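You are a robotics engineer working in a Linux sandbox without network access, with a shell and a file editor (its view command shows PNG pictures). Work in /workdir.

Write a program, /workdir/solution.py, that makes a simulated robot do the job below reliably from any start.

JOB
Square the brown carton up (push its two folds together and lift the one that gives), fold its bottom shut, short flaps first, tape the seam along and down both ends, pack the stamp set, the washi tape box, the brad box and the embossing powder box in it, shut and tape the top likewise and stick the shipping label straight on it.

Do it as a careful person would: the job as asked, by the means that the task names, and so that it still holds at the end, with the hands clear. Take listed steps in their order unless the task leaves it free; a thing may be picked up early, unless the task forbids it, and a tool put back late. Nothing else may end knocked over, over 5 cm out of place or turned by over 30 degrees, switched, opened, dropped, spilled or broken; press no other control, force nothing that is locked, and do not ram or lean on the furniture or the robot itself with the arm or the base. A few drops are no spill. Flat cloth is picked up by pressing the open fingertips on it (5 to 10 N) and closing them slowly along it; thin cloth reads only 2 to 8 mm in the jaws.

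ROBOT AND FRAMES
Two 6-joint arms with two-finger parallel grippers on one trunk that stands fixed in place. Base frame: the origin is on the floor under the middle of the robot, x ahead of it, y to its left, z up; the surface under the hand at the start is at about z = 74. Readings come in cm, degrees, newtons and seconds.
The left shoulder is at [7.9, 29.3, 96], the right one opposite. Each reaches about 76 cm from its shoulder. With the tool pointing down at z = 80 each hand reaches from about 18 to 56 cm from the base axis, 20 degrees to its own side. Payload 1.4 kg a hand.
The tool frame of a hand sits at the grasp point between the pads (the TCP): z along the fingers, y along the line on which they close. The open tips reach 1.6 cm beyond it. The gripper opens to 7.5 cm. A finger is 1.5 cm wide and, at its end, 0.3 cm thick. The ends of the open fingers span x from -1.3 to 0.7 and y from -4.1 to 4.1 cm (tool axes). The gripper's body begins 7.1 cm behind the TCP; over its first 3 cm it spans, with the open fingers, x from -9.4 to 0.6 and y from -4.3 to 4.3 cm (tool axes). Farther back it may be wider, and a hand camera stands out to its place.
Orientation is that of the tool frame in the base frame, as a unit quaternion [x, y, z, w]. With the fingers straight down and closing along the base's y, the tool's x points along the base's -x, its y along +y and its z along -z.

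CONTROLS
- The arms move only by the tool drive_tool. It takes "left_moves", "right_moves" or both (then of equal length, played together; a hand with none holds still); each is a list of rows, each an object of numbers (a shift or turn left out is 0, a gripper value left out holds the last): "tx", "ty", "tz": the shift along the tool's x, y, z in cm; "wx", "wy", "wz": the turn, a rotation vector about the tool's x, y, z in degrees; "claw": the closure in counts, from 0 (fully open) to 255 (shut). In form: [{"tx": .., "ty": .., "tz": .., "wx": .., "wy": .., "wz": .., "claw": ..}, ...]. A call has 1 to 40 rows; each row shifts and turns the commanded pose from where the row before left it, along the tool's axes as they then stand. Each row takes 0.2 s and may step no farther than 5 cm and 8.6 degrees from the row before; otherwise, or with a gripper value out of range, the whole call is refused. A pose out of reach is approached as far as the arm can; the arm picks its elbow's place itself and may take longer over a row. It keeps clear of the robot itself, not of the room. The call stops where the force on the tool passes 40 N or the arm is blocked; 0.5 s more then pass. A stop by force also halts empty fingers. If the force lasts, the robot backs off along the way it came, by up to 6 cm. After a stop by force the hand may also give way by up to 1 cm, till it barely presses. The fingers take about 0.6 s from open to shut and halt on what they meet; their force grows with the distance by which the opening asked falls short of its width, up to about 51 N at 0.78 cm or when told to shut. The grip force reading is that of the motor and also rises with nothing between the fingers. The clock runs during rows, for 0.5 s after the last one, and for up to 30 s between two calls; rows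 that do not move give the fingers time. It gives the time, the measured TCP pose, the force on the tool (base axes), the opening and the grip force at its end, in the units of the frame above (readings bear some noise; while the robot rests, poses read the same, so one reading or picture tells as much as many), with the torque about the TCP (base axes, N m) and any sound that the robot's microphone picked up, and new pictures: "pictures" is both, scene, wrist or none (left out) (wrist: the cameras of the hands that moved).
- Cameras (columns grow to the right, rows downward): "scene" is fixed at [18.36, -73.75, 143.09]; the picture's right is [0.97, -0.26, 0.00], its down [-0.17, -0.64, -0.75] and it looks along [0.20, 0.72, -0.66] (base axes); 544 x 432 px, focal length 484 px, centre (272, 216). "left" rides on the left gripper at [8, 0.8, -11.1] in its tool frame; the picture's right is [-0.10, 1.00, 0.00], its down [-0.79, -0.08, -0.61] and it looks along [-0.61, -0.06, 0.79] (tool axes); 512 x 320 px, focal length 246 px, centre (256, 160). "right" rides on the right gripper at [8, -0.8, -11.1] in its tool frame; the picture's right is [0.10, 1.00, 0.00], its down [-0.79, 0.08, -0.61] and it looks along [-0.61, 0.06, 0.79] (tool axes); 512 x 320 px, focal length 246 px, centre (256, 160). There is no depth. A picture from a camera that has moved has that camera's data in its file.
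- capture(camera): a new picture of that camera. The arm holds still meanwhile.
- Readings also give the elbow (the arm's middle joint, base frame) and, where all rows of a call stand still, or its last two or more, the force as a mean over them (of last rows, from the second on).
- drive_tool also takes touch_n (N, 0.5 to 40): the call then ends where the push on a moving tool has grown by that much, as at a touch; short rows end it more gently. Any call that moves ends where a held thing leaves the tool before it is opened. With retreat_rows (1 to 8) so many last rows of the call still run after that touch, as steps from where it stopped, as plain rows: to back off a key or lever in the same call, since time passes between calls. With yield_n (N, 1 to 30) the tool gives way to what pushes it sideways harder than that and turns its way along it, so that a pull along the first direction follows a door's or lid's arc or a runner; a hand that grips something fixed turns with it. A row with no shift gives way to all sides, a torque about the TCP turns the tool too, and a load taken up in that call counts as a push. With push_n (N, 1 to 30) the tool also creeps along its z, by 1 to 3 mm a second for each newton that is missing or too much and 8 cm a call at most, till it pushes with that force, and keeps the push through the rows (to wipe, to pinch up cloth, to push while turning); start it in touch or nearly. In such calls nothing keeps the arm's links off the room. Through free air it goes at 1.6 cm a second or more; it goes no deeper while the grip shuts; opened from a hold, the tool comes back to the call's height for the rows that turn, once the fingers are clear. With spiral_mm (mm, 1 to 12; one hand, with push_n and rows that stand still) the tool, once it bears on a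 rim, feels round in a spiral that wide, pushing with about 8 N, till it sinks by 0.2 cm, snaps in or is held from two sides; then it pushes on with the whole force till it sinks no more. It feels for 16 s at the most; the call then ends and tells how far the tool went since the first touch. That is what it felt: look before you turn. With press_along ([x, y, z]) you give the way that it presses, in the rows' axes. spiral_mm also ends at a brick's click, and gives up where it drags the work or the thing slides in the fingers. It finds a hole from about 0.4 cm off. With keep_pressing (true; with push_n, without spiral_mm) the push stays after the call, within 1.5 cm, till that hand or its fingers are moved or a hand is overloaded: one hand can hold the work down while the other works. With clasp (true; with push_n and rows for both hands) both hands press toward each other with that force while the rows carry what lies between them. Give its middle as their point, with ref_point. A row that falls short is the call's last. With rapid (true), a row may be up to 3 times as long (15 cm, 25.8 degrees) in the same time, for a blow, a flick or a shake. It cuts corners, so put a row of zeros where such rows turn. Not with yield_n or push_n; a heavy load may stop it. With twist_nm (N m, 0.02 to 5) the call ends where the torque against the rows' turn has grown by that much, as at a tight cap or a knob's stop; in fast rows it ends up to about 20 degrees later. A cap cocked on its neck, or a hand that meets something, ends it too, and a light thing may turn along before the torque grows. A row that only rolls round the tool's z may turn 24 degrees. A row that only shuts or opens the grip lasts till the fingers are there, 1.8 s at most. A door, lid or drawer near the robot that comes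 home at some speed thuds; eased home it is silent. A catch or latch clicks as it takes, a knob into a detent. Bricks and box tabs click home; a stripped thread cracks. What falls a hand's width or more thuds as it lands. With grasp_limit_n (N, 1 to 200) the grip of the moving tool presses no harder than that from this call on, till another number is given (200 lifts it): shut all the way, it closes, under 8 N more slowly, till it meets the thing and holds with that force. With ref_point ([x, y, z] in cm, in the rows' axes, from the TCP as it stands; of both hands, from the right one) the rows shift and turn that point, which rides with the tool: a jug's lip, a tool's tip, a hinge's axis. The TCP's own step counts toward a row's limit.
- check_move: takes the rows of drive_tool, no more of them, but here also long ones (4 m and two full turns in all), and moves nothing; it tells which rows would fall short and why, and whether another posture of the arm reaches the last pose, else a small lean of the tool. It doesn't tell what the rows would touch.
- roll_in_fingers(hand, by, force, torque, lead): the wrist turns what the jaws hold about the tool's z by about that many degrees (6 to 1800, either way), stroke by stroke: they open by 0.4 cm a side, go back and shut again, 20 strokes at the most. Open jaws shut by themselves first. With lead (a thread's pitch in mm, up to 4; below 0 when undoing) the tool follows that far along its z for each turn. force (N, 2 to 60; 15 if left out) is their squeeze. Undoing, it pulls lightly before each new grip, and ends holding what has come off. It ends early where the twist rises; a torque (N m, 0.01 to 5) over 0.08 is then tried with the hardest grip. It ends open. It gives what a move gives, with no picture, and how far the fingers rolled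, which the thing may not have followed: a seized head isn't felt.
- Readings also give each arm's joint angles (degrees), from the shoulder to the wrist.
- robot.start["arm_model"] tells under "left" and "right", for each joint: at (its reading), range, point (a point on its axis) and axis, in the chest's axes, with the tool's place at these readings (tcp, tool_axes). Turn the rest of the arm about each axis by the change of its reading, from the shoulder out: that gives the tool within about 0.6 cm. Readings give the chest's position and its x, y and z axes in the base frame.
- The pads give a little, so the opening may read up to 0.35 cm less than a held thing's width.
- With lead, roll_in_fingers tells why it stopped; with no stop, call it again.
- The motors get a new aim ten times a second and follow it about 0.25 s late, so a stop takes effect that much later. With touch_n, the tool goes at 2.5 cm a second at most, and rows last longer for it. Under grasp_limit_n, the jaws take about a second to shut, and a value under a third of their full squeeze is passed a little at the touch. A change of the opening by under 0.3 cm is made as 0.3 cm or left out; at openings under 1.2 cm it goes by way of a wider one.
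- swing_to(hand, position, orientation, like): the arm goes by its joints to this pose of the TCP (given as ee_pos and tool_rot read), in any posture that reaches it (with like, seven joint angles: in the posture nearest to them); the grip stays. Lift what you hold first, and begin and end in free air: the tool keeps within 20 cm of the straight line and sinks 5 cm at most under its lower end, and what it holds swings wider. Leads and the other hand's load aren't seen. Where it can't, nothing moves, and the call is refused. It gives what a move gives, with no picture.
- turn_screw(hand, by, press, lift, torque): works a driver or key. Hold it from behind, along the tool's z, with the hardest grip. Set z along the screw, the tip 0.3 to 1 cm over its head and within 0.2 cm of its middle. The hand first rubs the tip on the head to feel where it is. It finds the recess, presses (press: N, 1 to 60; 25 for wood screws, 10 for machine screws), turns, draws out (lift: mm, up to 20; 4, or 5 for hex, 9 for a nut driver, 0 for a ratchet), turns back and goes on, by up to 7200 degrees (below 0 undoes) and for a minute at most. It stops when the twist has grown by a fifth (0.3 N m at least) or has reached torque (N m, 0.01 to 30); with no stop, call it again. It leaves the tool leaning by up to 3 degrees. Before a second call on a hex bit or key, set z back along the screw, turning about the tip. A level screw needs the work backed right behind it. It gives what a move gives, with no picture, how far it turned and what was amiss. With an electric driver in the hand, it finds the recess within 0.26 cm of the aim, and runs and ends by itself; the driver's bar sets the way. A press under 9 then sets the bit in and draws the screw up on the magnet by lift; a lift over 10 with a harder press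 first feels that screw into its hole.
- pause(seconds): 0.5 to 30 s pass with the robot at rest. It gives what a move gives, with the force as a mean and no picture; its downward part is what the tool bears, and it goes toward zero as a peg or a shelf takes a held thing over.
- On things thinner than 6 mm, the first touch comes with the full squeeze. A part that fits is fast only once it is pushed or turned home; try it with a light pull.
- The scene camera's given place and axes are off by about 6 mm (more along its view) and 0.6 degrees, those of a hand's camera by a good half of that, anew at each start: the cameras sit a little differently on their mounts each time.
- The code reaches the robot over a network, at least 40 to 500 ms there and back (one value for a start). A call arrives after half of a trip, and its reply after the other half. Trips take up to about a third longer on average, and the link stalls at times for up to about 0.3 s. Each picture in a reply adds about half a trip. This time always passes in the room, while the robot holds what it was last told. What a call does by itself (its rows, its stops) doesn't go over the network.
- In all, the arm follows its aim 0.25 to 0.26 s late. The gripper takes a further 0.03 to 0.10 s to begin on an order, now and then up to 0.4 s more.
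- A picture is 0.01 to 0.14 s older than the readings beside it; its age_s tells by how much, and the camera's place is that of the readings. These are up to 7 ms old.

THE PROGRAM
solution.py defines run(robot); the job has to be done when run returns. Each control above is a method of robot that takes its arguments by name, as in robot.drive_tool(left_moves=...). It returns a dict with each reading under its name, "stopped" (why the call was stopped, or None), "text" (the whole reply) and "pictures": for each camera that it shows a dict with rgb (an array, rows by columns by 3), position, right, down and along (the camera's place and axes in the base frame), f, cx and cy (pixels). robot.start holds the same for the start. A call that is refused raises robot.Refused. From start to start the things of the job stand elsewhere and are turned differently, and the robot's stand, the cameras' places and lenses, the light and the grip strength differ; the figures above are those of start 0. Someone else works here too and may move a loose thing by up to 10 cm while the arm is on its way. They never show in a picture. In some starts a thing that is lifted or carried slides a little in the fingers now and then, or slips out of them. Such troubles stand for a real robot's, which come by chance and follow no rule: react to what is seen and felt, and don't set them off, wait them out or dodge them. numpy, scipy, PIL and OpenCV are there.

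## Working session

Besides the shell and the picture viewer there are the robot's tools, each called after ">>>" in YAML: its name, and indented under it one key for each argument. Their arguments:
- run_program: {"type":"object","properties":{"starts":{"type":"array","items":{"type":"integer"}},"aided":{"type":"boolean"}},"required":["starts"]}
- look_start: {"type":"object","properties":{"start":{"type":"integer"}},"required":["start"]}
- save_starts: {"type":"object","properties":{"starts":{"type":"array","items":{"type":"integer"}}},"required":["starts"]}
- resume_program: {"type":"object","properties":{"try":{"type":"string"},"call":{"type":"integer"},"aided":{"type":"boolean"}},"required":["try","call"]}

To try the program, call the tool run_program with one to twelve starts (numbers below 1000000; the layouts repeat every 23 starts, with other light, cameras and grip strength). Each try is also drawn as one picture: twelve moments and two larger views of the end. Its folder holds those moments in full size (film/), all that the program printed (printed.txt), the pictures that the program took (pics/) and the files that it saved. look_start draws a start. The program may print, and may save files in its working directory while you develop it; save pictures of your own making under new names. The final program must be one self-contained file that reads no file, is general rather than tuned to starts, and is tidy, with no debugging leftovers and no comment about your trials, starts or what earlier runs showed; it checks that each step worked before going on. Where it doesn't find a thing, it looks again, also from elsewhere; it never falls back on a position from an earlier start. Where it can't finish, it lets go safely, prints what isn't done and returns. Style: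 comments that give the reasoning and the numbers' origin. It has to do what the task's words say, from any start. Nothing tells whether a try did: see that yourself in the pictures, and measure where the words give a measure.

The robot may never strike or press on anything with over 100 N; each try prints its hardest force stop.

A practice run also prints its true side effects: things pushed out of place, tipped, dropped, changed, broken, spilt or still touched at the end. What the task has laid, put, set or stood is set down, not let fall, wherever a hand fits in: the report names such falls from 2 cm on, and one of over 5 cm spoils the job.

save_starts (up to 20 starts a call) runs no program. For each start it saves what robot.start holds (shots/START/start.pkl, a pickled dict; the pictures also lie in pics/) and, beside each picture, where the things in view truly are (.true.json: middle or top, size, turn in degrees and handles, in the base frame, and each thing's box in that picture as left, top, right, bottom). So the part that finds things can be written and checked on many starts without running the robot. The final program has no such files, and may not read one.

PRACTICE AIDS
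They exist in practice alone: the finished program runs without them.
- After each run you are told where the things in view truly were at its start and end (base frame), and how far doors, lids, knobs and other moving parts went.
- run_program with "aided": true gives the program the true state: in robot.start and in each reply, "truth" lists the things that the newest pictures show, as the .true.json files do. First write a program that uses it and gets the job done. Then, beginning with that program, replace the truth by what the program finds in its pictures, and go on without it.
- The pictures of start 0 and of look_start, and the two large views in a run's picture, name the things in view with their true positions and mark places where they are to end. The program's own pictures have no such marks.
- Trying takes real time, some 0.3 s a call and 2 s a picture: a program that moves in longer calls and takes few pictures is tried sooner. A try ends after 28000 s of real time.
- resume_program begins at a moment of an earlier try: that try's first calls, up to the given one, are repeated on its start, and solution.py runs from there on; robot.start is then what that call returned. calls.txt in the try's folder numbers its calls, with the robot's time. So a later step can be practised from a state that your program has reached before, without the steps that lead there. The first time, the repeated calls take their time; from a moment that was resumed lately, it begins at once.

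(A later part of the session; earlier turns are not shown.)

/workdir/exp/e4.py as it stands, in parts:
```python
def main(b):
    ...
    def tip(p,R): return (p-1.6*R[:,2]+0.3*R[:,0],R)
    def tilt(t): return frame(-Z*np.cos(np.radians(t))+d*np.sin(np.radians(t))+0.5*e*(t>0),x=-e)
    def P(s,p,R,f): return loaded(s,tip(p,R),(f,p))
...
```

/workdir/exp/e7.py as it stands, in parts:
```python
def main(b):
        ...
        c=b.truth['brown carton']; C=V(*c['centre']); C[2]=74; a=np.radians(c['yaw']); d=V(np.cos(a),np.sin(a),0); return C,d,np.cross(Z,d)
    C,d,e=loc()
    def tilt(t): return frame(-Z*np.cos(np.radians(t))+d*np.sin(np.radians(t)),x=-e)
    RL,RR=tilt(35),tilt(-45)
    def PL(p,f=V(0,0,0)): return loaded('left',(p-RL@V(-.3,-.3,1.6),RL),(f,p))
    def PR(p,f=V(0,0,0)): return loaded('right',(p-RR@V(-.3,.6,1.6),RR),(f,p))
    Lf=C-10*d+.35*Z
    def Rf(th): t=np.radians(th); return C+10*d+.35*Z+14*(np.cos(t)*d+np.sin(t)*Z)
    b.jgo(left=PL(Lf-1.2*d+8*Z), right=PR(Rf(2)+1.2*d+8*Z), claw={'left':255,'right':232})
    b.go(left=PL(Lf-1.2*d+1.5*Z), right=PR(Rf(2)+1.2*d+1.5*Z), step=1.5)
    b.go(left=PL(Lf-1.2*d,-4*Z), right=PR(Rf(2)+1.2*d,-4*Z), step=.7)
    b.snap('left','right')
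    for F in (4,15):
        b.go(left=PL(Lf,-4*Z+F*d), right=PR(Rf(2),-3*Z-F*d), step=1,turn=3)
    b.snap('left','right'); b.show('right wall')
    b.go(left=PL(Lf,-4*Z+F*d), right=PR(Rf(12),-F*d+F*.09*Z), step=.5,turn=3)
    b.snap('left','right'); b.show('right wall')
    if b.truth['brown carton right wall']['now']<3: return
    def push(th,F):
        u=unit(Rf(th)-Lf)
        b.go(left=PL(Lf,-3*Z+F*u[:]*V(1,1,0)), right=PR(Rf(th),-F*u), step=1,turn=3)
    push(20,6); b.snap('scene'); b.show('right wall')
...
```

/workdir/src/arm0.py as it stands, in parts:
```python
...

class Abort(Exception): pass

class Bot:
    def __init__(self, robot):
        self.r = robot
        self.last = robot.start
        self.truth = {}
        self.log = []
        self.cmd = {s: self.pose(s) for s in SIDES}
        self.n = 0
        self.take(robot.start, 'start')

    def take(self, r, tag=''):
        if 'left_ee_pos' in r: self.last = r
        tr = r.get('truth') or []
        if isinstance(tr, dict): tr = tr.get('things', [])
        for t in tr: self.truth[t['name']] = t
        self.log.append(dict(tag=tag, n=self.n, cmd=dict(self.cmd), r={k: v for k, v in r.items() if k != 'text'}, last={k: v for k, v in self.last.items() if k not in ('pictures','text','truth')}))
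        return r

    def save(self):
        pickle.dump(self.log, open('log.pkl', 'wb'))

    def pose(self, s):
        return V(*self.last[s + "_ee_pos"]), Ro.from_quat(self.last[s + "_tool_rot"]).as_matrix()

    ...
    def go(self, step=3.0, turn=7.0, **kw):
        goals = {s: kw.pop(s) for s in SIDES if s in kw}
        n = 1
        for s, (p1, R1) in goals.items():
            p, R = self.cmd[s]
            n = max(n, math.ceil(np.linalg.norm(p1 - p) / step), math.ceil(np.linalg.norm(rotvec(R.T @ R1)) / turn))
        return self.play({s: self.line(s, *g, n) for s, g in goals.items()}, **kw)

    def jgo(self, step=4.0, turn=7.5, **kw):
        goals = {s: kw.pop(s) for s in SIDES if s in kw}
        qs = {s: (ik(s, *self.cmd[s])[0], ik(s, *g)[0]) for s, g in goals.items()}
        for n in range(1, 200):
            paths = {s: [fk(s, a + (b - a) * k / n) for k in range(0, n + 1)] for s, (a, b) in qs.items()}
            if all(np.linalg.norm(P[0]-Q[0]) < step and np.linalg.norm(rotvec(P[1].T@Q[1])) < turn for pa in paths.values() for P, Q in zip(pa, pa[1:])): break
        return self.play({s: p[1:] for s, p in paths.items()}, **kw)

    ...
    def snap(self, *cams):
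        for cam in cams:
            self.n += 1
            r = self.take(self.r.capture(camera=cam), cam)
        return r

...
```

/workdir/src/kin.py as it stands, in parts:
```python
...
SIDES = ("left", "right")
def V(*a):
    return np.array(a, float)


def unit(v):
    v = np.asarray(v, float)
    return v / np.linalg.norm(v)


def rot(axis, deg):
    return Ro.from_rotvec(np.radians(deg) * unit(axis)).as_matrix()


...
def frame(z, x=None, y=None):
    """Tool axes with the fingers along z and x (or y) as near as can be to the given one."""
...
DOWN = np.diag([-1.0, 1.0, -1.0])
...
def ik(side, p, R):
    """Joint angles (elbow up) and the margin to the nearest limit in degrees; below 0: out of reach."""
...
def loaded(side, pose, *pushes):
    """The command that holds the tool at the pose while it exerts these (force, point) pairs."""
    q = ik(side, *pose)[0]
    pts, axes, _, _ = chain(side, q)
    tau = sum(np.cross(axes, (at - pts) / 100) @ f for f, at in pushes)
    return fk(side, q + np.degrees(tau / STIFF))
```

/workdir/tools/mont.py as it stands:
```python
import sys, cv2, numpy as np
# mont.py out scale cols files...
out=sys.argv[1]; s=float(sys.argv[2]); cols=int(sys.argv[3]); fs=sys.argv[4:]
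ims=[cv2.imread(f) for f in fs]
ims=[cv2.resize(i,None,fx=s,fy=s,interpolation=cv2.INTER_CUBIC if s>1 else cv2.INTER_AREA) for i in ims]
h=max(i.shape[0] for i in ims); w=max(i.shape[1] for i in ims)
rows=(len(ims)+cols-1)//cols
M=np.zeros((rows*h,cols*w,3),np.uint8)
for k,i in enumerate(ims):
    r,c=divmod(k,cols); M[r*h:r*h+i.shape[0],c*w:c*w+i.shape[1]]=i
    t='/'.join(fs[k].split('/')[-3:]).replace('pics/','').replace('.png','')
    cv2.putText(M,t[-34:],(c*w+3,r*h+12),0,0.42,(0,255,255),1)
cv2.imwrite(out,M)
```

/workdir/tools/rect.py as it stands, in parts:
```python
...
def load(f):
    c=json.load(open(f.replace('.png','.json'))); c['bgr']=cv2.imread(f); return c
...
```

```bash
cd /workdir && P=runs/015_start0; cut -c1-200 $P/printed.txt | head -12; python tools/mont.py v/m.png 1 3 $(ls $P/pics/*.png | tail -7)
```

```text
#1 l t 1.2 cmd [32. 14. 98.] err [ 0.12  0.2  -0.65] [0.6 0.5 0. ] F [-0.6, 0.4, -1.3] w 7.5 q [28 16 87 77 90 28]
#1 r t 1.2 cmd [ 34. -24.  98.] err [-0.1   0.14 -0.64] [-0.1  0.9 -0.2] F [2.1, 1.2, -0.1] w 7.5 q [11 13 91 76 90 11]
#4 l t 4.1 cmd [29.8  4.  83.5] err [0.44 0.1  0.28] [ 0.6 -0.8  0.2] F [1.4, 0.7, 0.0] w 0.0 q [ 31  17 130   9  65  45]
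#4 r t 4.1 cmd [ 35.9 -34.7  83.5] err [-0.22  0.01  0.27] [-0.7  0.2  0.2] F [-2.2, 1.4, 0.4] w 0.75 q [-23  45  88  74  54 -42]
#5 l t 5.8 cmd [29.8  4.  77. ] err [0.35 0.06 0.21] [ 0.6 -0.7  0.4] F [-0.5, -0.1, 1.5] w 0.0 q [ 31  29 133  -6  65  46]
#5 r t 5.8 cmd [ 35.9 -34.7  77. ] err [ 0.18 -0.17  0.35] [-0.8 -0.3  0.2] F [0.0, 0.1, 1.0] w 0.75 q [-23  53  89  65  54 -42]
#6 l t 7.5 cmd [29.1  5.1 74.3] err [ 1.26 -1.88  2.21] [-5.5 -3.  -1. ] F [-0.8, 0.1, 7.8] w 0.0 q [ 31  32 133 -12  63  46]
#6 r t 7.5 cmd [ 36.2 -35.4  74.2] err [0.12 0.47 2.05] [ 1.7  0.2 -0.5] F [-2.5, 1.0, 8.7] w 0.81 q [-23  55  89  63  54 -43]
#9 l t 9.5 cmd [30.2  2.3 75.4] err [-0.06 -0.17  0.4 ] [-1.   0.1 -0.6] F [-1.8, 1.7, 1.2] w 0.0 q [ 33  34 131 -12  64  47]
#9 r t 9.5 cmd [ 35.3 -32.5  75.2] err [ 1.07 -0.82  1.1 ] [-0.1 -2.6 -0.7] F [1.1, -3.5, 6.6] w 0.75 q [-22  54  91  61  51 -41]
   >> ['stopped in row 5 (right hand): the force on the tool passed its limit at 40 N (the readings are from after the stop); the commanded pose is now the measured one']
ABORT
```

View /workdir/v/m.png

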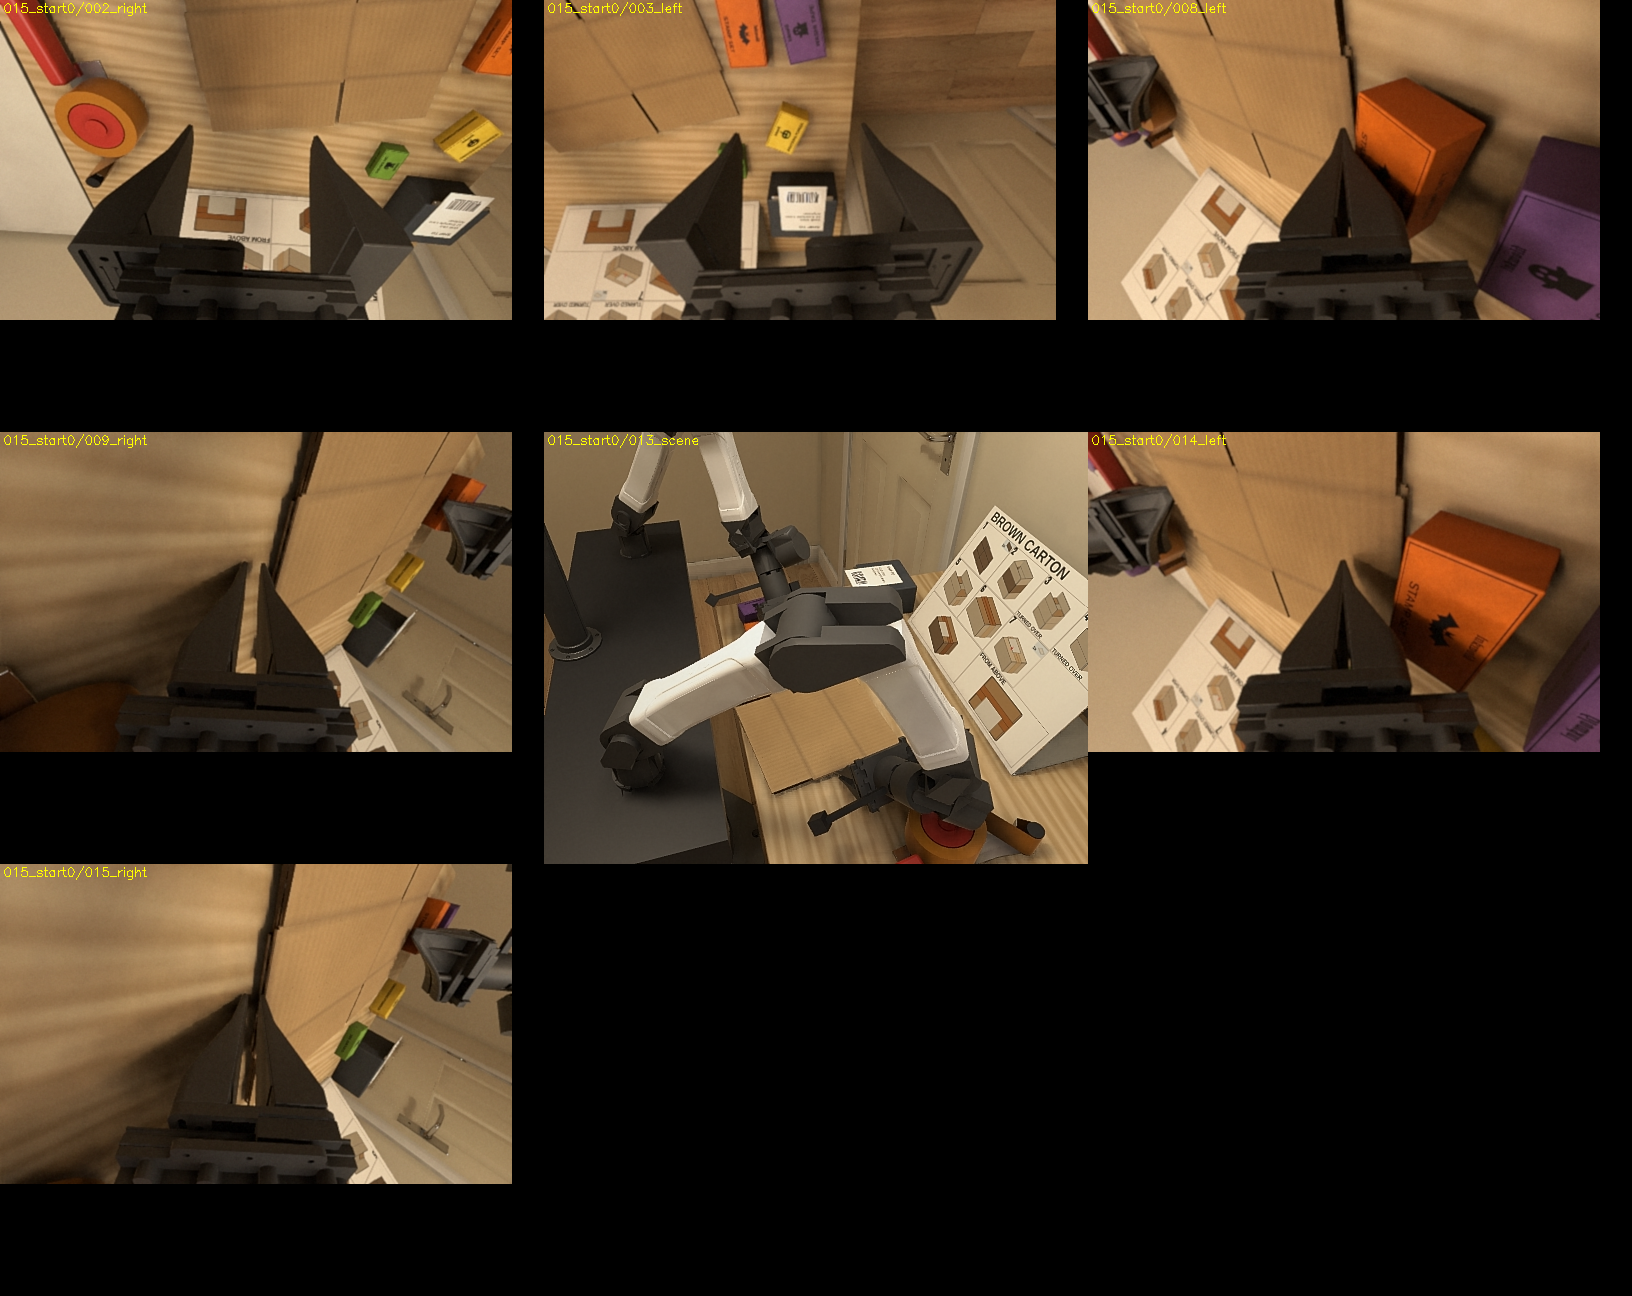

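```bash
cd /workdir && python - <<'E'
s=open('exp/e7.py').read()
s=s.replace("def tilt(t): return frame(-Z*np.cos(np.radians(t))+d*np.sin(np.radians(t)),x=-e)","def tilt(t): return frame(-Z*np.cos(np.radians(t))+d*np.sin(np.radians(t))+0.5*e*(t>0),x=-e)")
s=s.replace("right=PR(Rf(2),-3*Z-F*d), step=1,turn=3)","right=PR(Rf(2),-3*Z-F*d), step=.6,turn=2)")
s=s.replace("'right':232","'right':236")
open('exp/e7.py','w').write(s)
E
cat src/kin.py src/arm0.py exp/e7.py > solution.py
```

```text
(no output)
```

>>> run_program:
  starts: [16]
  aided: true

```text
start 16: the program ran to its end; ended at 90 s after 55 calls; force stops 0; side effects: order box right is still touched; order box back is still touched; order box left is still touched; picture: runs/016_start16/film.png
truly, at the start (base frame, cm): brown carton middle [48.6, -15.3, 74.2], turned -118.0 degrees; stamp set middle [40.2, 1.9, 75.5], turned -114.0 degrees; brown carton inside top [44.8, -13.3, 81.3], turned -118.0 degrees; washi tape box middle [37.3, 11.6, 75.9], turned 2.0 degrees; brad box middle [53.1, 1.6, 75.2], turned -144.0 degrees; embossing powder box middle [52.2, 10.7, 75.7], turned -10.0 degrees; shipping label middle [64.6, 6.6, 81.5], turned -85.0 degrees; brown carton back bottom flap middle [34.6, -23.8, 75.1], turned to 0.0 degrees (shut 90.0, open 0.0); brown carton right bottom flap middle [33.6, -26.6, 74.4], turned to -0.0 degrees (shut 90.0, open 0.0); brown carton front bottom flap middle [41.1, -11.4, 74.2], turned to 0.0 degrees (shut 90.0, open 0.0); brown carton left bottom flap middle [42.9, -8.9, 74.8], turned to 0.0 degrees (shut 90.0, open 0.0); brown carton back wall middle [42.1, -27.7, 75.1], turned to 178.0 degrees (shut 90.0, open 0.0); brown carton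 right wall middle [40.6, -30.4, 74.4], turned to 2.0 degrees (shut 90.0, open 0.0); brown carton left wall middle [50.0, -12.6, 74.8], turned to 2.0 degrees (shut 90.0, open 0.0); brown carton back top flap middle [49.5, -31.6, 75.1], turned to 0.0 degrees (shut 90.0, open 0.0); brown carton right top flap middle [47.7, -34.1, 74.4], turned to -0.0 degrees (shut 90.0, open 0.0)
truly, at the end (base frame, cm): brown carton middle [49.2, -15.9, 74.2], turned -117.0 degrees; stamp set middle [40.2, 1.9, 75.5], turned -114.0 degrees; brown carton inside top [45.4, -14.0, 81.4], turned -117.0 degrees; washi tape box middle [37.3, 11.6, 75.9], turned 2.0 degrees; brad box middle [53.1, 1.6, 75.2], turned -144.0 degrees; embossing powder box middle [52.2, 10.7, 75.7], turned -10.0 degrees; shipping label middle [64.6, 6.6, 81.5], turned -85.0 degrees; brown carton left wall middle [53.3, -7.7, 81.4], turned to 81.6 degrees (shut 90.0, open 0.0); brown carton right wall middle [44.0, -25.9, 81.3], turned to 81.6 degrees (shut 90.0, open 0.0); brown carton left bottom flap middle [46.2, -4.1, 81.4], turned to 0.0 degrees (shut 90.0, open 0.0); brown carton right bottom flap middle [36.9, -22.2, 81.2], turned to -0.0 degrees (shut 90.0, open 0.0); brown carton back wall middle [48.2, -17.7, 88.4], turned to 98.4 degrees (shut 90.0, open 0.0); brown carton left top flap middle [60.4, -11.4, 81.4], turned to 0.0 degrees (shut 90.0, open 0.0); brown carton right top flap middle [51.2, -29.5, 81.2], turned to -0.0 degrees (shut 90.0, open 0.0); brown carton front bottom flap middle [41.7, -12.1, 74.2], turned to 0.3 degrees (shut 90.0, open 0.0); brown carton back bottom flap middle [40.8, -13.9, 88.4], turned to 0.0 degrees (shut 90.0, open 0.0)
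truly, parts that move: brown carton back bottom flap turns from 90 (shut) to 0 (open) degrees: 0 at the start, 0 to 0 on the way, 0 at the end; brown carton right bottom flap turns from 90 (shut) to 0 (open) degrees: -0 at the start, -0 to -0 on the way, -0 at the end; brown carton front bottom flap turns from 90 (shut) to 0 (open) degrees: 0 at the start, 0 to 0.3 on the way, 0.3 at the end; brown carton left bottom flap turns from 90 (shut) to 0 (open) degrees: 0 at the start, 0 to 0 on the way, 0 at the end; brown carton back wall turns from 90 (shut) to 0 (open) degrees: 178 at the start, 61.5 to 178 on the way, 98.4 at the end; brown carton right wall turns from 90 (shut) to 0 (open) degrees: 2 at the start, 2 to 118.5 on the way, 81.6 at the end; brown carton left wall turns from 90 (shut) to 0 (open) degrees: 2 at the start, 2 to 118.5 on the way, 81.6 at the end; brown carton back top flap turns from 90 (shut) to 0 (open) degrees: 0 at the start, 0 to 0 on the way, 0 at the end
 carton', 'centre': [48.6, -15.3, 74.2], 'size': [20.0, 9.6, 0.4], 'yaw': -118.0, 'tilt': 0, 'foot_top_z': [74.0, 74.3]}
#42 l t 73.5 cmd [50.7 -5.8 73.7] err [1.91 0.83 1.86] [-0.1 -2.8  1.4] F [-1.9, 5.9, 3.0] w 0.0 q [27 71 53 26 59 16]
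#42 r t 73.5 cmd [ 44.  -22.8  88.4] err [ 0.1  -0.58  0.21] [ 0.8 -0.3 -0.9] F [-1.6, -2.4, 2.2] w 0.59 q [ -9  24 110  27  47  26]
   truth  right wall 103.7
#44 l t 75.6 cmd [50.7 -5.7 73.7] err [1.87 0.79 1.89] [-0.4 -2.   1.8] F [-1.7, 4.3, 2.6] w 0.0 q [27 71 53 26 59 17]
#44 r t 75.6 cmd [ 45.1 -20.7  87.7] err [-0.72 -0.93  0.05] [-0.7  1.4 -0.8] F [-3.3, -4.3, 1.2] w 0.59 q [ -6  25 110  26  50  30]
   truth  right wall 118.5
#46 r t 78.5 cmd [ 42.3 -26.4  90.2] err [-0.1   0.06 -0.91] [-0.4  1.7 -0. ] F [0.1, 0.3, -1.0] w 0.59 q [-14  23 109  36  48  19]
   truth  right wall 85.1
   truth  right wall 84.3
{'name': 'brown carton', 'centre': [49.1, -15.9, 74.2], 'size': [20.0, 9.6, 0.4], 'yaw': -117.0, 'tilt': 0, 'foot_top_z': [74.0, 74.3]}
```

```bash
cd /workdir && P=runs/016_start16; grep -v "^{" $P/printed.txt | cut -c1-150 | grep -v " l t " | head -60; cat $P/calls.txt | tail -14 | cut -c1-100
```

```text
#1 r t 2.5 cmd [ 34. -24.  98.] err [-0.02  0.14  0.27] [ 0.1 -0.5 -0.1] F [-0.1, 0.3, 0.3] w 7.5 q [11 12 90 77 90 11]
#4 r t 6.6 cmd [ 35.8 -38.8  83.5] err [0.14 0.07 0.4 ] [-0.9  0.2  0.2] F [-0.9, 1.4, 0.9] w 0.61 q [-36  32 108  48  46 -12]
#5 r t 8.5 cmd [ 35.8 -38.8  77. ] err [ 0.16 -0.03  0.33] [-0.9 -0.1  0.3] F [0.2, -1.0, 0.9] w 0.61 q [-37  42 110  36  46 -12]
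#6 r t 10.8 cmd [ 35.4 -39.3  74.4] err [0.45 0.19 1.07] [ 1.  -1.1 -0.4] F [-0.7, 0.0, 4.6] w 0.59 q [-37  45 110  32  47 -13]
#9 r t 14.4 cmd [ 36.3 -37.   75.3] err [ 0.11 -0.51  0.2 ] [-1.   0.1  0.2] F [-0.9, 0.1, 0.3] w 0.61 q [-34  45 111  31  46 -10]
#10 r t 17.7 cmd [ 37.  -33.9  77.1] err [-0.4  -3.14 -1.54] [-8.6  1.1 -0.2] F [-4.4, -12.4, 3.3] w 0.55 q [-34  45 111  30  45 -10]
   truth  right wall 2.0
#13 r t 21.4 cmd [ 37.6 -33.3  80.9] err [-0.82 -3.45 -2.75] [-10.3   1.6  -0.1] F [-5.6, -11.6, -0.7] w 0.53 q [-34  41 112  34  43  -9]
   truth  right wall 12.8
#16 r t 24.7 cmd [ 37.1 -35.5  80.5] err [-0.24 -1.5  -0.97] [-3.1  0.  -0.9] F [-1.9, -5.4, -0.4] w 0.57 q [-34  38 112  35  44  -8]
   truth  right wall 8.0
#18 r t 26.6 cmd [ 37.4 -35.1  82.4] err [-0.16 -1.63 -1.02] [-3.8 -0.1 -0.6] F [-2.7, -5.4, -0.3] w 0.57 q [-33  34 112  37  46  -6]
   truth  right wall 8.0
#20 r t 28.9 cmd [ 38.5 -33.3  85.2] err [-0.38 -2.46 -1.25] [-4.8  0.3 -1. ] F [-2.8, -9.2, 0.5] w 0.57 q [-30  29 112  39  48  -2]
   truth  right wall 12.4
#22 r t 31.1 cmd [ 39.8 -30.8  87.2] err [-0.44 -1.27 -1.17] [-3.   1.7 -0.7] F [-0.3, -3.2, -0.5] w 0.59 q [-24  26 112  39  47   6]
   truth  right wall 52.0
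#24 r t 34.1 cmd [ 36.8 -36.8  89.2] err [-0.2   0.27 -0.51] [-0.3  1.1 -0. ] F [-0.5, 0.6, -0.8] w 0.61 q [-33  26 107  54  46  -7]
   truth  right wall 15.9
   truth  right wall 15.9
#30 r t 50.1 cmd [ 40.8 -29.   88.1] err [ 0.16 -0.89 -0.26] [-1.6 -0.1 -1. ] F [-0.9, -4.1, 1.6] w 0.61 q [-20  24 111  36  46  11]
   truth  right wall 67.9
#32 r t 52.2 cmd [ 41.8 -26.9  88.7] err [ 0.14 -0.64 -0.01] [-0.5 -0.1 -1. ] F [-0.8, -3.4, 2.5] w 0.61 q [-16  23 111  34  46  17]
   truth  right wall 79.0
#34 r t 54.3 cmd [ 42.9 -24.9  88.8] err [-0.15 -0.32  0.18] [ 0.6  0.  -0.3] F [-2.4, -1.0, 1.0] w 0.59 q [-12  23 111  32  46  21]
   truth  right wall 89.6
#36 r t 57.2 cmd [ 40.1 -30.7  91.1] err [-0.22  0.16 -0.83] [-0.3  1.3  0.2] F [0.4, 0.4, -0.2] w 0.61 q [-22  22 108  45  46   9]
   truth  right wall 36.8
   truth  right wall 36.8
#42 r t 73.5 cmd [ 44.  -22.8  88.4] err [ 0.1  -0.58  0.21] [ 0.8 -0.3 -0.9] F [-1.6, -2.4, 2.2] w 0.59 q [ -9  24 110  27  47  26]
   truth  right wall 103.7
#44 r t 75.6 cmd [ 45.1 -20.7  87.7] err [-0.72 -0.93  0.05] [-0.7  1.4 -0.8] F [-3.3, -4.3, 1.2] w 0.59 q [ -6  25 110  26  50  30]
   truth  right wall 118.5
#46 r t 78.5 cmd [ 42.3 -26.4  90.2] err [-0.1   0.06 -0.91] [-0.4  1.7 -0. ] F [0.1, 0.3, -1.0] w 0.59 q [-14  23 109  36  48  19]
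   truth  right wall 85.1
   truth  right wall 84.3
                                                                                                                                                      
42 68.1 s drive_tool
43 69.6 s drive_tool
44 73.5 s drive_tool
45 73.9 s capture
46 75.6 s drive_tool
47 76.0 s capture
48 78.5 s drive_tool
49 78.8 s capture
50 79.4 s capture
51 85.5 s pause
52 85.9 s capture
53 87.6 s drive_tool
54 89.1 s drive_tool
55 89.5 s capture
```

View /workdir/runs/016_start16/film.png

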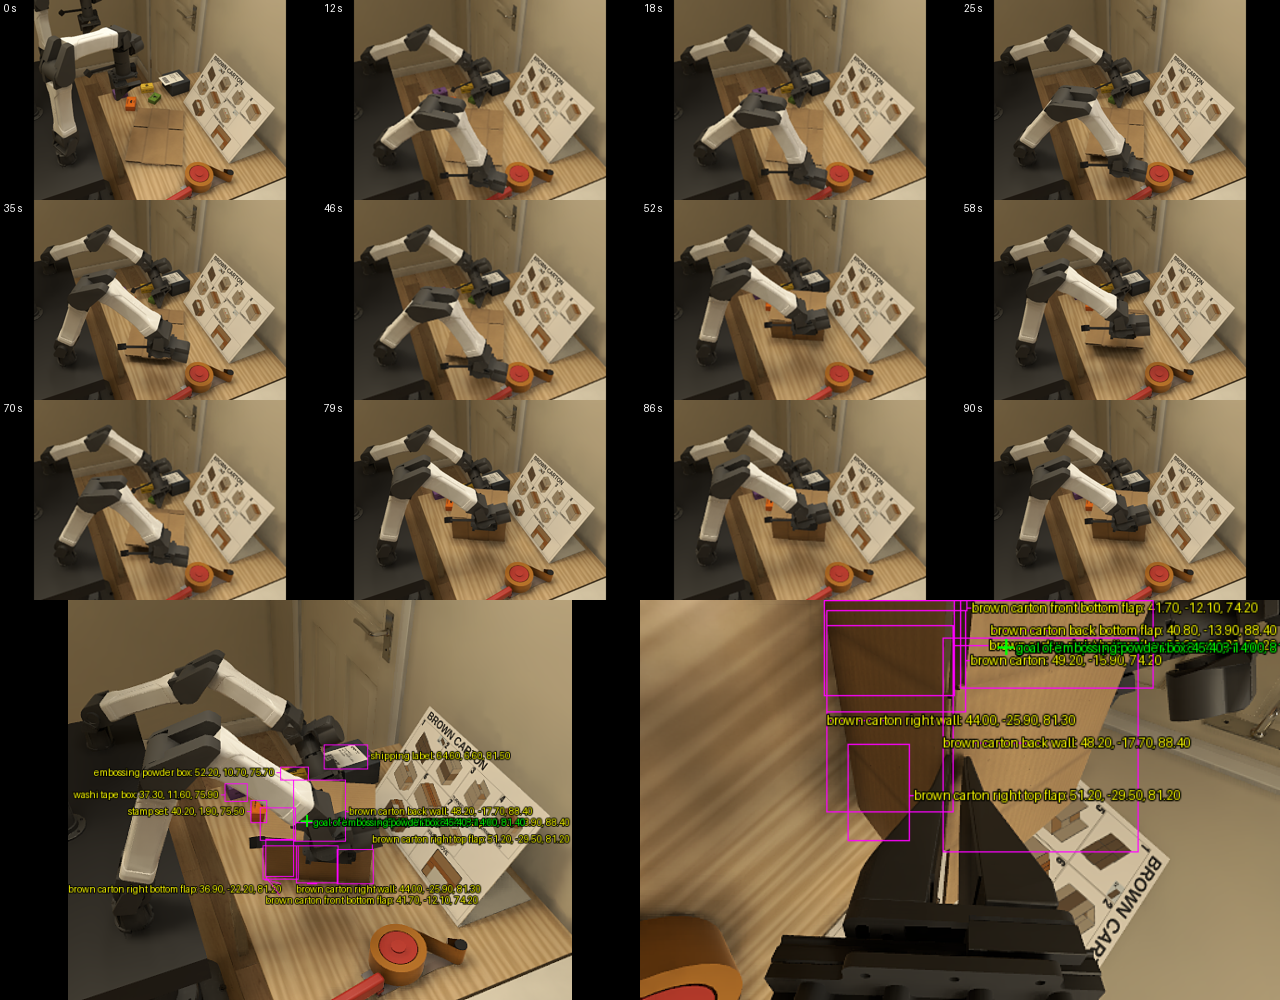

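```bash
cd /workdir
cat > /tmp/a.py <<'E'
import sys; sys.path.insert(0,'/workdir/src')
from kin import *
np.set_printoptions(precision=0,suppress=True,linewidth=200)
for cx,cy in ((32,-8),(38,-15),(45,-20),(50,-20)):
  for tau in (35,50,65):
    out=[]
    for side,sg in (('left',1),('right',-1)):
        row=[]
        for pitch,z in ((70,81),(60,81),(45,81),(30,81),(0,90),(-20,88),(-30,88),(-45,88),(-60,88)):
            R=rot(Y,-pitch)@rot(X,-sg*tau)@DOWN
            p=V(cx,cy+sg*10,z)-1.6*R[:,2]
            row.append(int(ik(side,p,R)[1]))
        out.append(row)
    print(cx,cy,tau,out)
E
python /tmp/a.py
```

```text
32 -8 35 [[-4, 13, 21, 31, 53, 36, 24, 6, -13], [-39, -3, 7, 21, 36, 20, 10, -4, -17]]
32 -8 50 [[-15, 3, 18, 27, 43, 35, 31, 26, 6], [-17, 3, 13, 25, 36, 21, 12, 0, -12]]
32 -8 65 [[-18, -4, 14, 27, 30, 23, 20, 15, 10], [11, 13, 16, 19, 24, 19, 12, 1, -7]]
38 -15 35 [[14, 32, 43, 54, 47, 25, 10, -17, -37], [4, 12, 24, 39, 23, 4, -7, -25, -49]]
38 -15 50 [[6, 20, 40, 49, 46, 36, 32, 20, -5], [18, 22, 27, 32, 17, 2, -7, -21, -35]]
38 -15 65 [[1, 12, 26, 40, 34, 26, 22, 16, 10], [6, 10, 15, 20, 6, -4, -10, -20, -29]]
45 -20 35 [[28, 44, 66, 75, 7, -31, -52, -80, -105], [26, 33, 41, 46, 7, -27, -33, -49, -67]]
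45 -20 50 [[21, 34, 52, 61, 39, 6, -10, -35, -59], [16, 20, 26, 31, -1, -31, -36, -44, -54]]
45 -20 65 [[18, 27, 41, 46, 35, 27, 23, 17, 10], [6, 10, 16, 21, -17, -39, -43, -48, -54]]
50 -20 35 [[34, 49, 72, 64, -25, -67, -88, -117, -142], [31, 38, 42, 46, -8, -42, -63, -88, -106]]
50 -20 50 [[29, 41, 60, 59, 4, -31, -49, -75, -99], [18, 21, 26, 32, -20, -42, -58, -78, -92]]
50 -20 65 [[26, 35, 47, 43, 32, 9, -1, -15, -27], [6, 10, 15, 16, -31, -44, -54, -66, -74]]
```

```bash
cd /workdir && python - <<'E'
s=open('src/arm0.py').read()
s=s.replace("""        self.cmd = {s: self.pose(s) for s in SIDES}
        self.n = 0
""","""        self.n = 0
        if RESUME:
            import base64
            d = pickle.loads(base64.b64decode(RESUME))
            self.cmd, self.truth, self.n, self.mem = d['cmd'], d['truth'], d['n'], d['mem']
            if 'left_ee_pos' not in self.last: self.last = d['last']
        else:
            self.cmd = {s: self.pose(s) for s in SIDES}; self.mem = {}
        self.marks = {}
""")
s=s.replace("""    def save(self):
""","""    def mark(self, name):
        self.marks[name] = pickle.dumps(dict(cmd=self.cmd, truth=self.truth, n=self.n, mem=self.mem, last={k: v for k, v in self.last.items() if k not in ('pictures','truth')}))
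        print('MARK', name, self.n)

    def pause(self, t):
        self.n += 1
        return self.take(self.r.pause(seconds=t))

    def save(self):
        pickle.dump(self.marks, open('marks.pkl', 'wb'))
""")
s=s.replace("class Abort(Exception): pass","class Abort(Exception): pass\nRESUME = None")
open('src/arm0.py','w').write(s)
E
cat > tools/build.py <<'E'
# build.py exp/eN.py [run mark]
import sys,pickle,base64,glob
s=open('src/kin.py').read()+open('src/arm0.py').read()+open('exp/common.py').read()+open(sys.argv[1]).read()
if len(sys.argv)>2:
    d=glob.glob(f'runs/{int(sys.argv[2]):03d}_*')[0]
    m=pickle.load(open(d+'/marks.pkl','rb'))[sys.argv[3]]
    s=s.replace('RESUME = None','RESUME = %r'%base64.b64encode(m).decode())
    print('resume',d,pickle.loads(m)['n'])
open('solution.py','w').write(s)
E
cat > exp/common.py <<'E'

O = V(0,0,0)
def cs(a): return math.cos(math.radians(a)), math.sin(math.radians(a))
def at(s, p, R, off=V(-.3,0,1.6), f=O): return loaded(s, (p-R@off, R), (f, p))
def T(b, name): return V(*b.truth['brown carton '+name if name else 'brown carton']['centre'])
def angles(b): print('   ang', ' '.join(f"{''.join(w[0] for w in n.split()[2:])}={t['now']:.0f}" for n, t in b.truth.items() if 'now' in t), {k:v for k,v in b.truth['brown carton'].items() if k in ('centre','yaw','tilt')})

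def square(b):
    b.jgo(left=(V(32,14,98),DOWN),right=(V(34,-24,98),DOWN),quiet=True); b.snap('right','left')
    c=b.truth['brown carton']; C=V(*c['centre']); C[2]=74; d=V(*cs(c['yaw']),0); e=np.cross(Z,d)
    def tilt(t): return frame(-Z*np.cos(np.radians(t))+d*np.sin(np.radians(t))+0.5*e*(t>0),x=-e)
    RL,RR=tilt(35),tilt(-45)
    def PL(p,f=O,R=RL): return at('left',p,R,V(-.3,-.3,1.6),f)
    def PR(p,f=O): return at('right',p,RR,V(-.3,.6,1.6),f)
    Lf=C-10*d+.35*Z
    def Rf(th): t=np.radians(th); return C+10*d+.35*Z+14*(np.cos(t)*d+np.sin(t)*Z)
    b.jgo(left=PL(Lf-1.2*d+8*Z), right=PR(Rf(2)+1.2*d+8*Z), claw={'left':255,'right':236},quiet=True)
    b.go(left=PL(Lf-1.2*d+1.5*Z), right=PR(Rf(2)+1.2*d+1.5*Z), step=1.5,quiet=True)
    b.go(left=PL(Lf-1.2*d,-4*Z), right=PR(Rf(2)+1.2*d,-4*Z), step=.7,quiet=True)
    for F in (4,15):
        b.go(left=PL(Lf,-4*Z+F*d), right=PR(Rf(2),-3*Z-F*d), step=.6,turn=2,quiet=True)
    b.go(left=PL(Lf,-4*Z+F*d), right=PR(Rf(12),-F*d+F*.09*Z), step=.5,turn=3,quiet=True)
    b.snap('right'); angles(b)
    if b.truth['brown carton right wall']['now']<3: raise Abort()
    for th,F in ((20,12),(30,9),(45,6),(60,5),(75,4),(90,3),(105,2),(118,2)):
        u=unit(Rf(th)-Lf)
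        b.go(left=PL(Lf,-3*Z+F*u*V(1,1,0),tilt(35 if th<80 else 50)), right=PR(Rf(th),-F*u), step=1,turn=3,quiet=True)
        if th in (30,60,118): b.snap('right'); angles(b)
    b.go(right=PR(Rf(90)+4*d+2*Z),left=PL(Lf-d+.5*Z,O,tilt(50)),step=1,quiet=True); b.snap('right'); angles(b)
E
cat > exp/e8.py <<'E'

def main(b):
    square(b); b.mark('square')
    c=b.truth['brown carton']; C=V(*c['centre']); C[2]=81.35; G=rot(Z,c['yaw']+90)
    def hands(C,G,pitch,gap,F,ex=-2.5,turn=0):
        out={}
        for s,sg in (('left',1),('right',-1)):
            R=G@rot(Y,-pitch)@rot(X,-sg*50)@DOWN
            out[s]=at(s,C+G@rot(Y,turn)@V(ex,sg*(10.35+gap),0),R,V(-.3,-sg*.3,1.6),-sg*F*G[:,1])
        return out
    h=hands(C,G,55,2.5,0); b.go(left=(h['left'][0]+V(0,0,0),b.cmd['left'][1]),right=(h['right'][0]+4*Z,b.cmd['right'][1]),step=2,quiet=True)
    b.jgo(**h); b.snap('scene')
    b.go(**hands(C,G,55,0,0),step=.7); b.go(**hands(C,G,55,0,5),step=.5); b.snap('left','right'); angles(b)
    b.go(**hands(C+3*Z,G,55,0,5),step=1); b.snap('scene'); angles(b)
    C=V(38,-18,90); G=np.eye(3)
    b.go(**hands(C,G,55,0,5),step=1,turn=3); b.snap('scene'); angles(b)
    for t in (20,40,60,75):
        b.go(**hands(C-t/90*2*X,G,55-t,0,5,turn=t),step=1,turn=4); b.snap('scene'); angles(b)
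    b.mark('hung')
    b.go(**hands(V(36,-18,85.7),G,-20,0,5,turn=90),step=.7); b.snap('scene','left','right'); angles(b)
    b.go(**hands(V(36,-18,85.7),G,-20,2.5,0,turn=90),step=.7); b.snap('scene'); angles(b)
    b.mark('up')
E
python tools/build.py exp/e8.py
```

```text
(no output)
```

>>> run_program:
  starts: [16]
  aided: true

```text
start 16: the program ran to its end; ended at 67 s after 44 calls; force stops 0; side effects: none; picture: runs/017_start16/film.png
truly, at the start (base frame, cm): brown carton middle [48.6, -15.3, 74.2], turned -118.0 degrees; stamp set middle [40.2, 1.9, 75.5], turned -114.0 degrees; brown carton inside top [44.8, -13.3, 81.3], turned -118.0 degrees; washi tape box middle [37.3, 11.6, 75.9], turned 2.0 degrees; brad box middle [53.1, 1.6, 75.2], turned -144.0 degrees; embossing powder box middle [52.2, 10.7, 75.7], turned -10.0 degrees; shipping label middle [64.6, 6.6, 81.5], turned -85.0 degrees; brown carton back bottom flap middle [34.6, -23.8, 75.1], turned to 0.0 degrees (shut 90.0, open 0.0); brown carton right bottom flap middle [33.6, -26.6, 74.4], turned to -0.0 degrees (shut 90.0, open 0.0); brown carton front bottom flap middle [41.1, -11.4, 74.2], turned to 0.0 degrees (shut 90.0, open 0.0); brown carton left bottom flap middle [42.9, -8.9, 74.8], turned to 0.0 degrees (shut 90.0, open 0.0); brown carton back wall middle [42.1, -27.7, 75.1], turned to 178.0 degrees (shut 90.0, open 0.0); brown carton right wall middle [40.6, -30.4, 74.4], turned to 2.0 degrees (shut 90.0, open 0.0); brown carton left wall middle [50.0, -12.6, 74.8], turned to 2.0 degrees (shut 90.0, open 0.0); brown carton back top flap middle [49.5, -31.6, 75.1], turned to 0.0 degrees (shut 90.0, open 0.0); brown carton right top flap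 middle [47.7, -34.1, 74.4], turned to -0.0 degrees (shut 90.0, open 0.0)
truly, at the end (base frame, cm): brown carton middle [52.6, -11.7, 74.2], turned -110.0 degrees; stamp set middle [40.2, 1.9, 75.5], turned -114.0 degrees; washi tape box middle [37.3, 11.6, 75.9], turned 2.0 degrees; brad box middle [53.7, 3.5, 75.2], turned -147.0 degrees; embossing powder box middle [52.2, 10.7, 75.7], turned -10.0 degrees; shipping label middle [64.6, 6.5, 81.5], turned -85.0 degrees; brown carton back bottom flap middle [41.4, -17.9, 84.6], turned to 0.0 degrees (shut 90.0, open 0.0); brown carton right bottom flap middle [40.0, -23.0, 79.3], turned to -0.0 degrees (shut 90.0, open 0.0); brown carton back wall middle [49.3, -20.8, 84.6], turned to 134.1 degrees (shut 90.0, open 0.0); brown carton right wall middle [47.5, -25.8, 79.3], turned to 45.9 degrees (shut 90.0, open 0.0); brown carton left bottom flap middle [46.9, -4.0, 79.5], turned to 0.1 degrees (shut 90.0, open 0.0); brown carton front bottom flap middle [44.8, -8.8, 74.2], turned to 0.1 degrees (shut 90.0, open 0.0); brown carton back top flap middle [57.2, -23.7, 84.6], turned to 0.0 degrees (shut 90.0, open 0.0); brown carton left wall middle [54.5, -6.7, 79.5], turned to 45.9 degrees (shut 90.0, open 0.0); red tape gun middle [47.4, -51.9, 76.9], turned 10.0 degrees; label feeder middle [67.2, 6.8, 77.7], turned -85.0 degrees
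truly, parts that move: brown carton back bottom flap turns from 90 (shut) to 0 (open) degrees: 0 at the start, 0 to 0 on the way, 0 at the end; brown carton right bottom flap turns from 90 (shut) to 0 (open) degrees: -0 at the start, -0 to -0 on the way, -0 at the end; brown carton front bottom flap turns from 90 (shut) to 0 (open) degrees: 0 at the start, 0 to 0.1 on the way, 0.1 at the end; brown carton left bottom flap turns from 90 (shut) to 0 (open) degrees: 0 at the start, 0 to 0.1 on the way, 0.1 at the end; brown carton back wall turns from 90 (shut) to 0 (open) degrees: 178 at the start, 49.8 to 178 on the way, 134.1 at the end; brown carton right wall turns from 90 (shut) to 0 (open) degrees: 2 at the start, 2 to 130.2 on the way, 45.9 at the end; brown carton left wall turns from 90 (shut) to 0 (open) degrees: 2 at the start, 2 to 130.2 on the way, 45.9 at the end; brown carton back top flap turns from 90 (shut) to 0 (open) degrees: 0 at the start, 0 to 0 on the way, 0 at the end
7.7 93.7] err [-0.12  0.05  0.09] [ 0.1 -0.9 -0.3] F [-1.7, 1.8, -0.4] w 0.0 q [ 39  19 112   1  58  43]
#37 r t 59.9 cmd [ 34.3 -28.3  93.1] err [0.04 0.02 0.  ] [-0.  -0.7 -0.1] F [-1.5, 0.2, 0.0] w 0.61 q [-22  20 108  68  36 -35]
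   ang bbf=0 rbf=-0 fbf=0 lbf=0 bw=134 rw=46 lw=46 btf=0 rtf=-0 ftf=0 ltf=1 {'centre': [52.6, -11.7, 74.2], 'yaw': -110.0, 'tilt': 0}
#39 l t 62.6 cmd [35.1 -7.5 94. ] err [-0.13  0.06  0.01] [ 0.2 -0.9 -0.5] F [-2.8, 0.0, -0.7] w 0.0 q [36 28 97 20 47 48]
#39 r t 62.6 cmd [ 35.1 -28.4  93.9] err [0.06 0.04 0.05] [ 0.  -1.  -0.3] F [-1.7, 1.3, -0.7] w 0.61 q [-19  32  92  84  42 -28]
   ang bbf=0 rbf=-0 fbf=0 lbf=0 bw=134 rw=46 lw=46 btf=0 rtf=-0 ftf=0 ltf=1 {'centre': [52.6, -11.7, 74.2], 'yaw': -110.0, 'tilt': 0}
!! margin right -8.682223249066396 [-17.4   42.73  79.04  96.68  45.55 -22.49]
   >> ['right hand out of reach, approached as far as the arm can: row 3 (row 3: joint 4 at its end (1 is at the shoulder); short by 0.3 cm and 3.0 degrees)']
ABORT
```

```bash
cd /workdir && P=runs/017_start16; cut -c1-170 $P/printed.txt | head -24
```

```text
   ang bbf=0 rbf=-0 fbf=0 lbf=0 bw=167 rw=13 lw=13 btf=0 rtf=-0 ftf=0 ltf=0 {'centre': [48.6, -15.3, 74.2], 'yaw': -118.0, 'tilt': 0}
   ang bbf=0 rbf=-0 fbf=0 lbf=0 bw=151 rw=29 lw=29 btf=0 rtf=-0 ftf=0 ltf=0 {'centre': [48.6, -15.3, 74.2], 'yaw': -118.0, 'tilt': 0}
   ang bbf=0 rbf=-0 fbf=0 lbf=0 bw=121 rw=59 lw=59 btf=0 rtf=-0 ftf=0 ltf=0 {'centre': [48.7, -15.5, 74.2], 'yaw': -119.0, 'tilt': 0}
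   ang bbf=0 rbf=-0 fbf=0 lbf=0 bw=50 rw=130 lw=130 btf=0 rtf=-0 ftf=0 ltf=0 {'centre': [48.8, -17.7, 75.6], 'yaw': -114.0, 'tilt': 8}
   ang bbf=0 rbf=-0 fbf=0 lbf=0 bw=105 rw=75 lw=75 btf=0 rtf=-0 ftf=0 ltf=0 {'centre': [48.6, -18.0, 74.2], 'yaw': -114.0, 'tilt': 0}
MARK square 23
#25 l t 42.4 cmd [51.4 -3.6 81.6] err [-0.12  0.05 -1.01] [0.7 1.3 0.1] F [4.2, -1.2, -1.9] w 0.0 q [ 24  55  88 -17  40   0]
#25 r t 42.4 cmd [ 39.8 -29.7  81.6] err [1.38 2.75 7.05] [  3.1 -16.1  13.6] F [-7.8, 1.9, 21.0] w 0.48 q [-20  21 155 -71  27   7]
#27 l t 44.7 cmd [50.3 -5.9 81.6] err [ 0.05  0.31 -0.78] [ 0.4  0.6 -0.3] F [2.0, 0.2, -1.0] w 0.0 q [ 26  55  89 -19  41   1]
#27 r t 44.7 cmd [ 40.8 -27.4  81.6] err [ 1.24 -0.64  1.29] [-1.5 -4.1 -0.3] F [0.0, -0.9, 2.9] w 0.61 q [-16  25 156 -65  48   6]
#28 l t 46.8 cmd [48.3 -7.7 82.1] err [ 0.37  0.65 -0.96] [0.9 0.5 0.7] F [0.2, 0.6, -0.8] w 0.0 q [ 28  55  89 -19  39   2]
#28 r t 46.8 cmd [ 40.6 -26.   82.2] err [ 0.44 -0.43  0.09] [-0.9 -0.9 -0.8] F [0.1, -0.5, 0.2] w 0.59 q [-14  26 156 -64  45   7]
   ang bbf=0 rbf=-0 fbf=0 lbf=0 bw=150 rw=30 lw=30 btf=0 rtf=-0 ftf=0 ltf=1 {'centre': [53.0, -11.5, 74.2], 'yaw': -112.0, 'tilt': 0}
#31 l t 49.7 cmd [48.3 -7.7 85.1] err [ 0.19  0.56 -1.43] [1.1 0.8 0.6] F [0.2, -0.4, -1.1] w 0.0 q [ 28  51  89 -15  39   2]
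#31 r t 49.7 cmd [ 40.6 -26.   85.2] err [ 0.11 -0.18 -0.39] [-0.5 -0.  -0.6] F [0.2, 0.0, -3.3] w 0.61 q [-14  16 156 -54  45   7]
   ang bbf=0 rbf=-0 fbf=0 lbf=0 bw=140 rw=40 lw=40 btf=0 rtf=-0 ftf=0 ltf=1 {'centre': [52.9, -11.7, 74.2], 'yaw': -111.0, 'tilt': 0}
#33 l t 54.4 cmd [34.  -7.9 91.9] err [ 0.19  0.17 -0.57] [ 0.7  0.5 -0.4] F [2.6, -1.6, -0.9] w 0.0 q [ 47  16 136 -42  78  25]
#33 r t 54.4 cmd [ 33.8 -28.3  90.7] err [-0.11 -0.   -0.3 ] [-0.5  0.4 -0.1] F [-1.0, 1.3, -0.7] w 0.61 q [-28   4 138  28  20 -46]
   ang bbf=0 rbf=-0 fbf=0 lbf=0 bw=134 rw=46 lw=46 btf=0 rtf=-0 ftf=0 ltf=1 {'centre': [52.6, -11.7, 74.2], 'yaw': -110.0, 'tilt': 0}
#35 l t 57.2 cmd [34.1 -7.8 93. ] err [-0.21  0.04 -0.47] [ 0.4  0.1 -0.2] F [0.6, -2.3, 0.3] w 0.0 q [ 43  14 125 -20  69  36]
#35 r t 57.2 cmd [ 33.8 -28.3  92. ] err [-0.09 -0.03 -0.07] [ 0.3 -0.7 -0.3] F [-2.1, 0.7, -0.1] w 0.61 q [-25  10 123  50  28 -42]
   ang bbf=0 rbf=-0 fbf=0 lbf=0 bw=134 rw=46 lw=46 btf=0 rtf=-0 ftf=0 ltf=1 {'centre': [52.6, -11.7, 74.2], 'yaw': -110.0, 'tilt': 0}
#37 l t 59.9 cmd [34.5 -7.7 93.7] err [-0.12  0.05  0.09] [ 0.1 -0.9 -0.3] F [-1.7, 1.8, -0.4] w 0.0 q [ 39  19 112   1  58  43]
#37 r t 59.9 cmd [ 34.3 -28.3  93.1] err [0.04 0.02 0.  ] [-0.  -0.7 -0.1] F [-1.5, 0.2, 0.0] w 0.61 q [-22  20 108  68  36 -35]
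```

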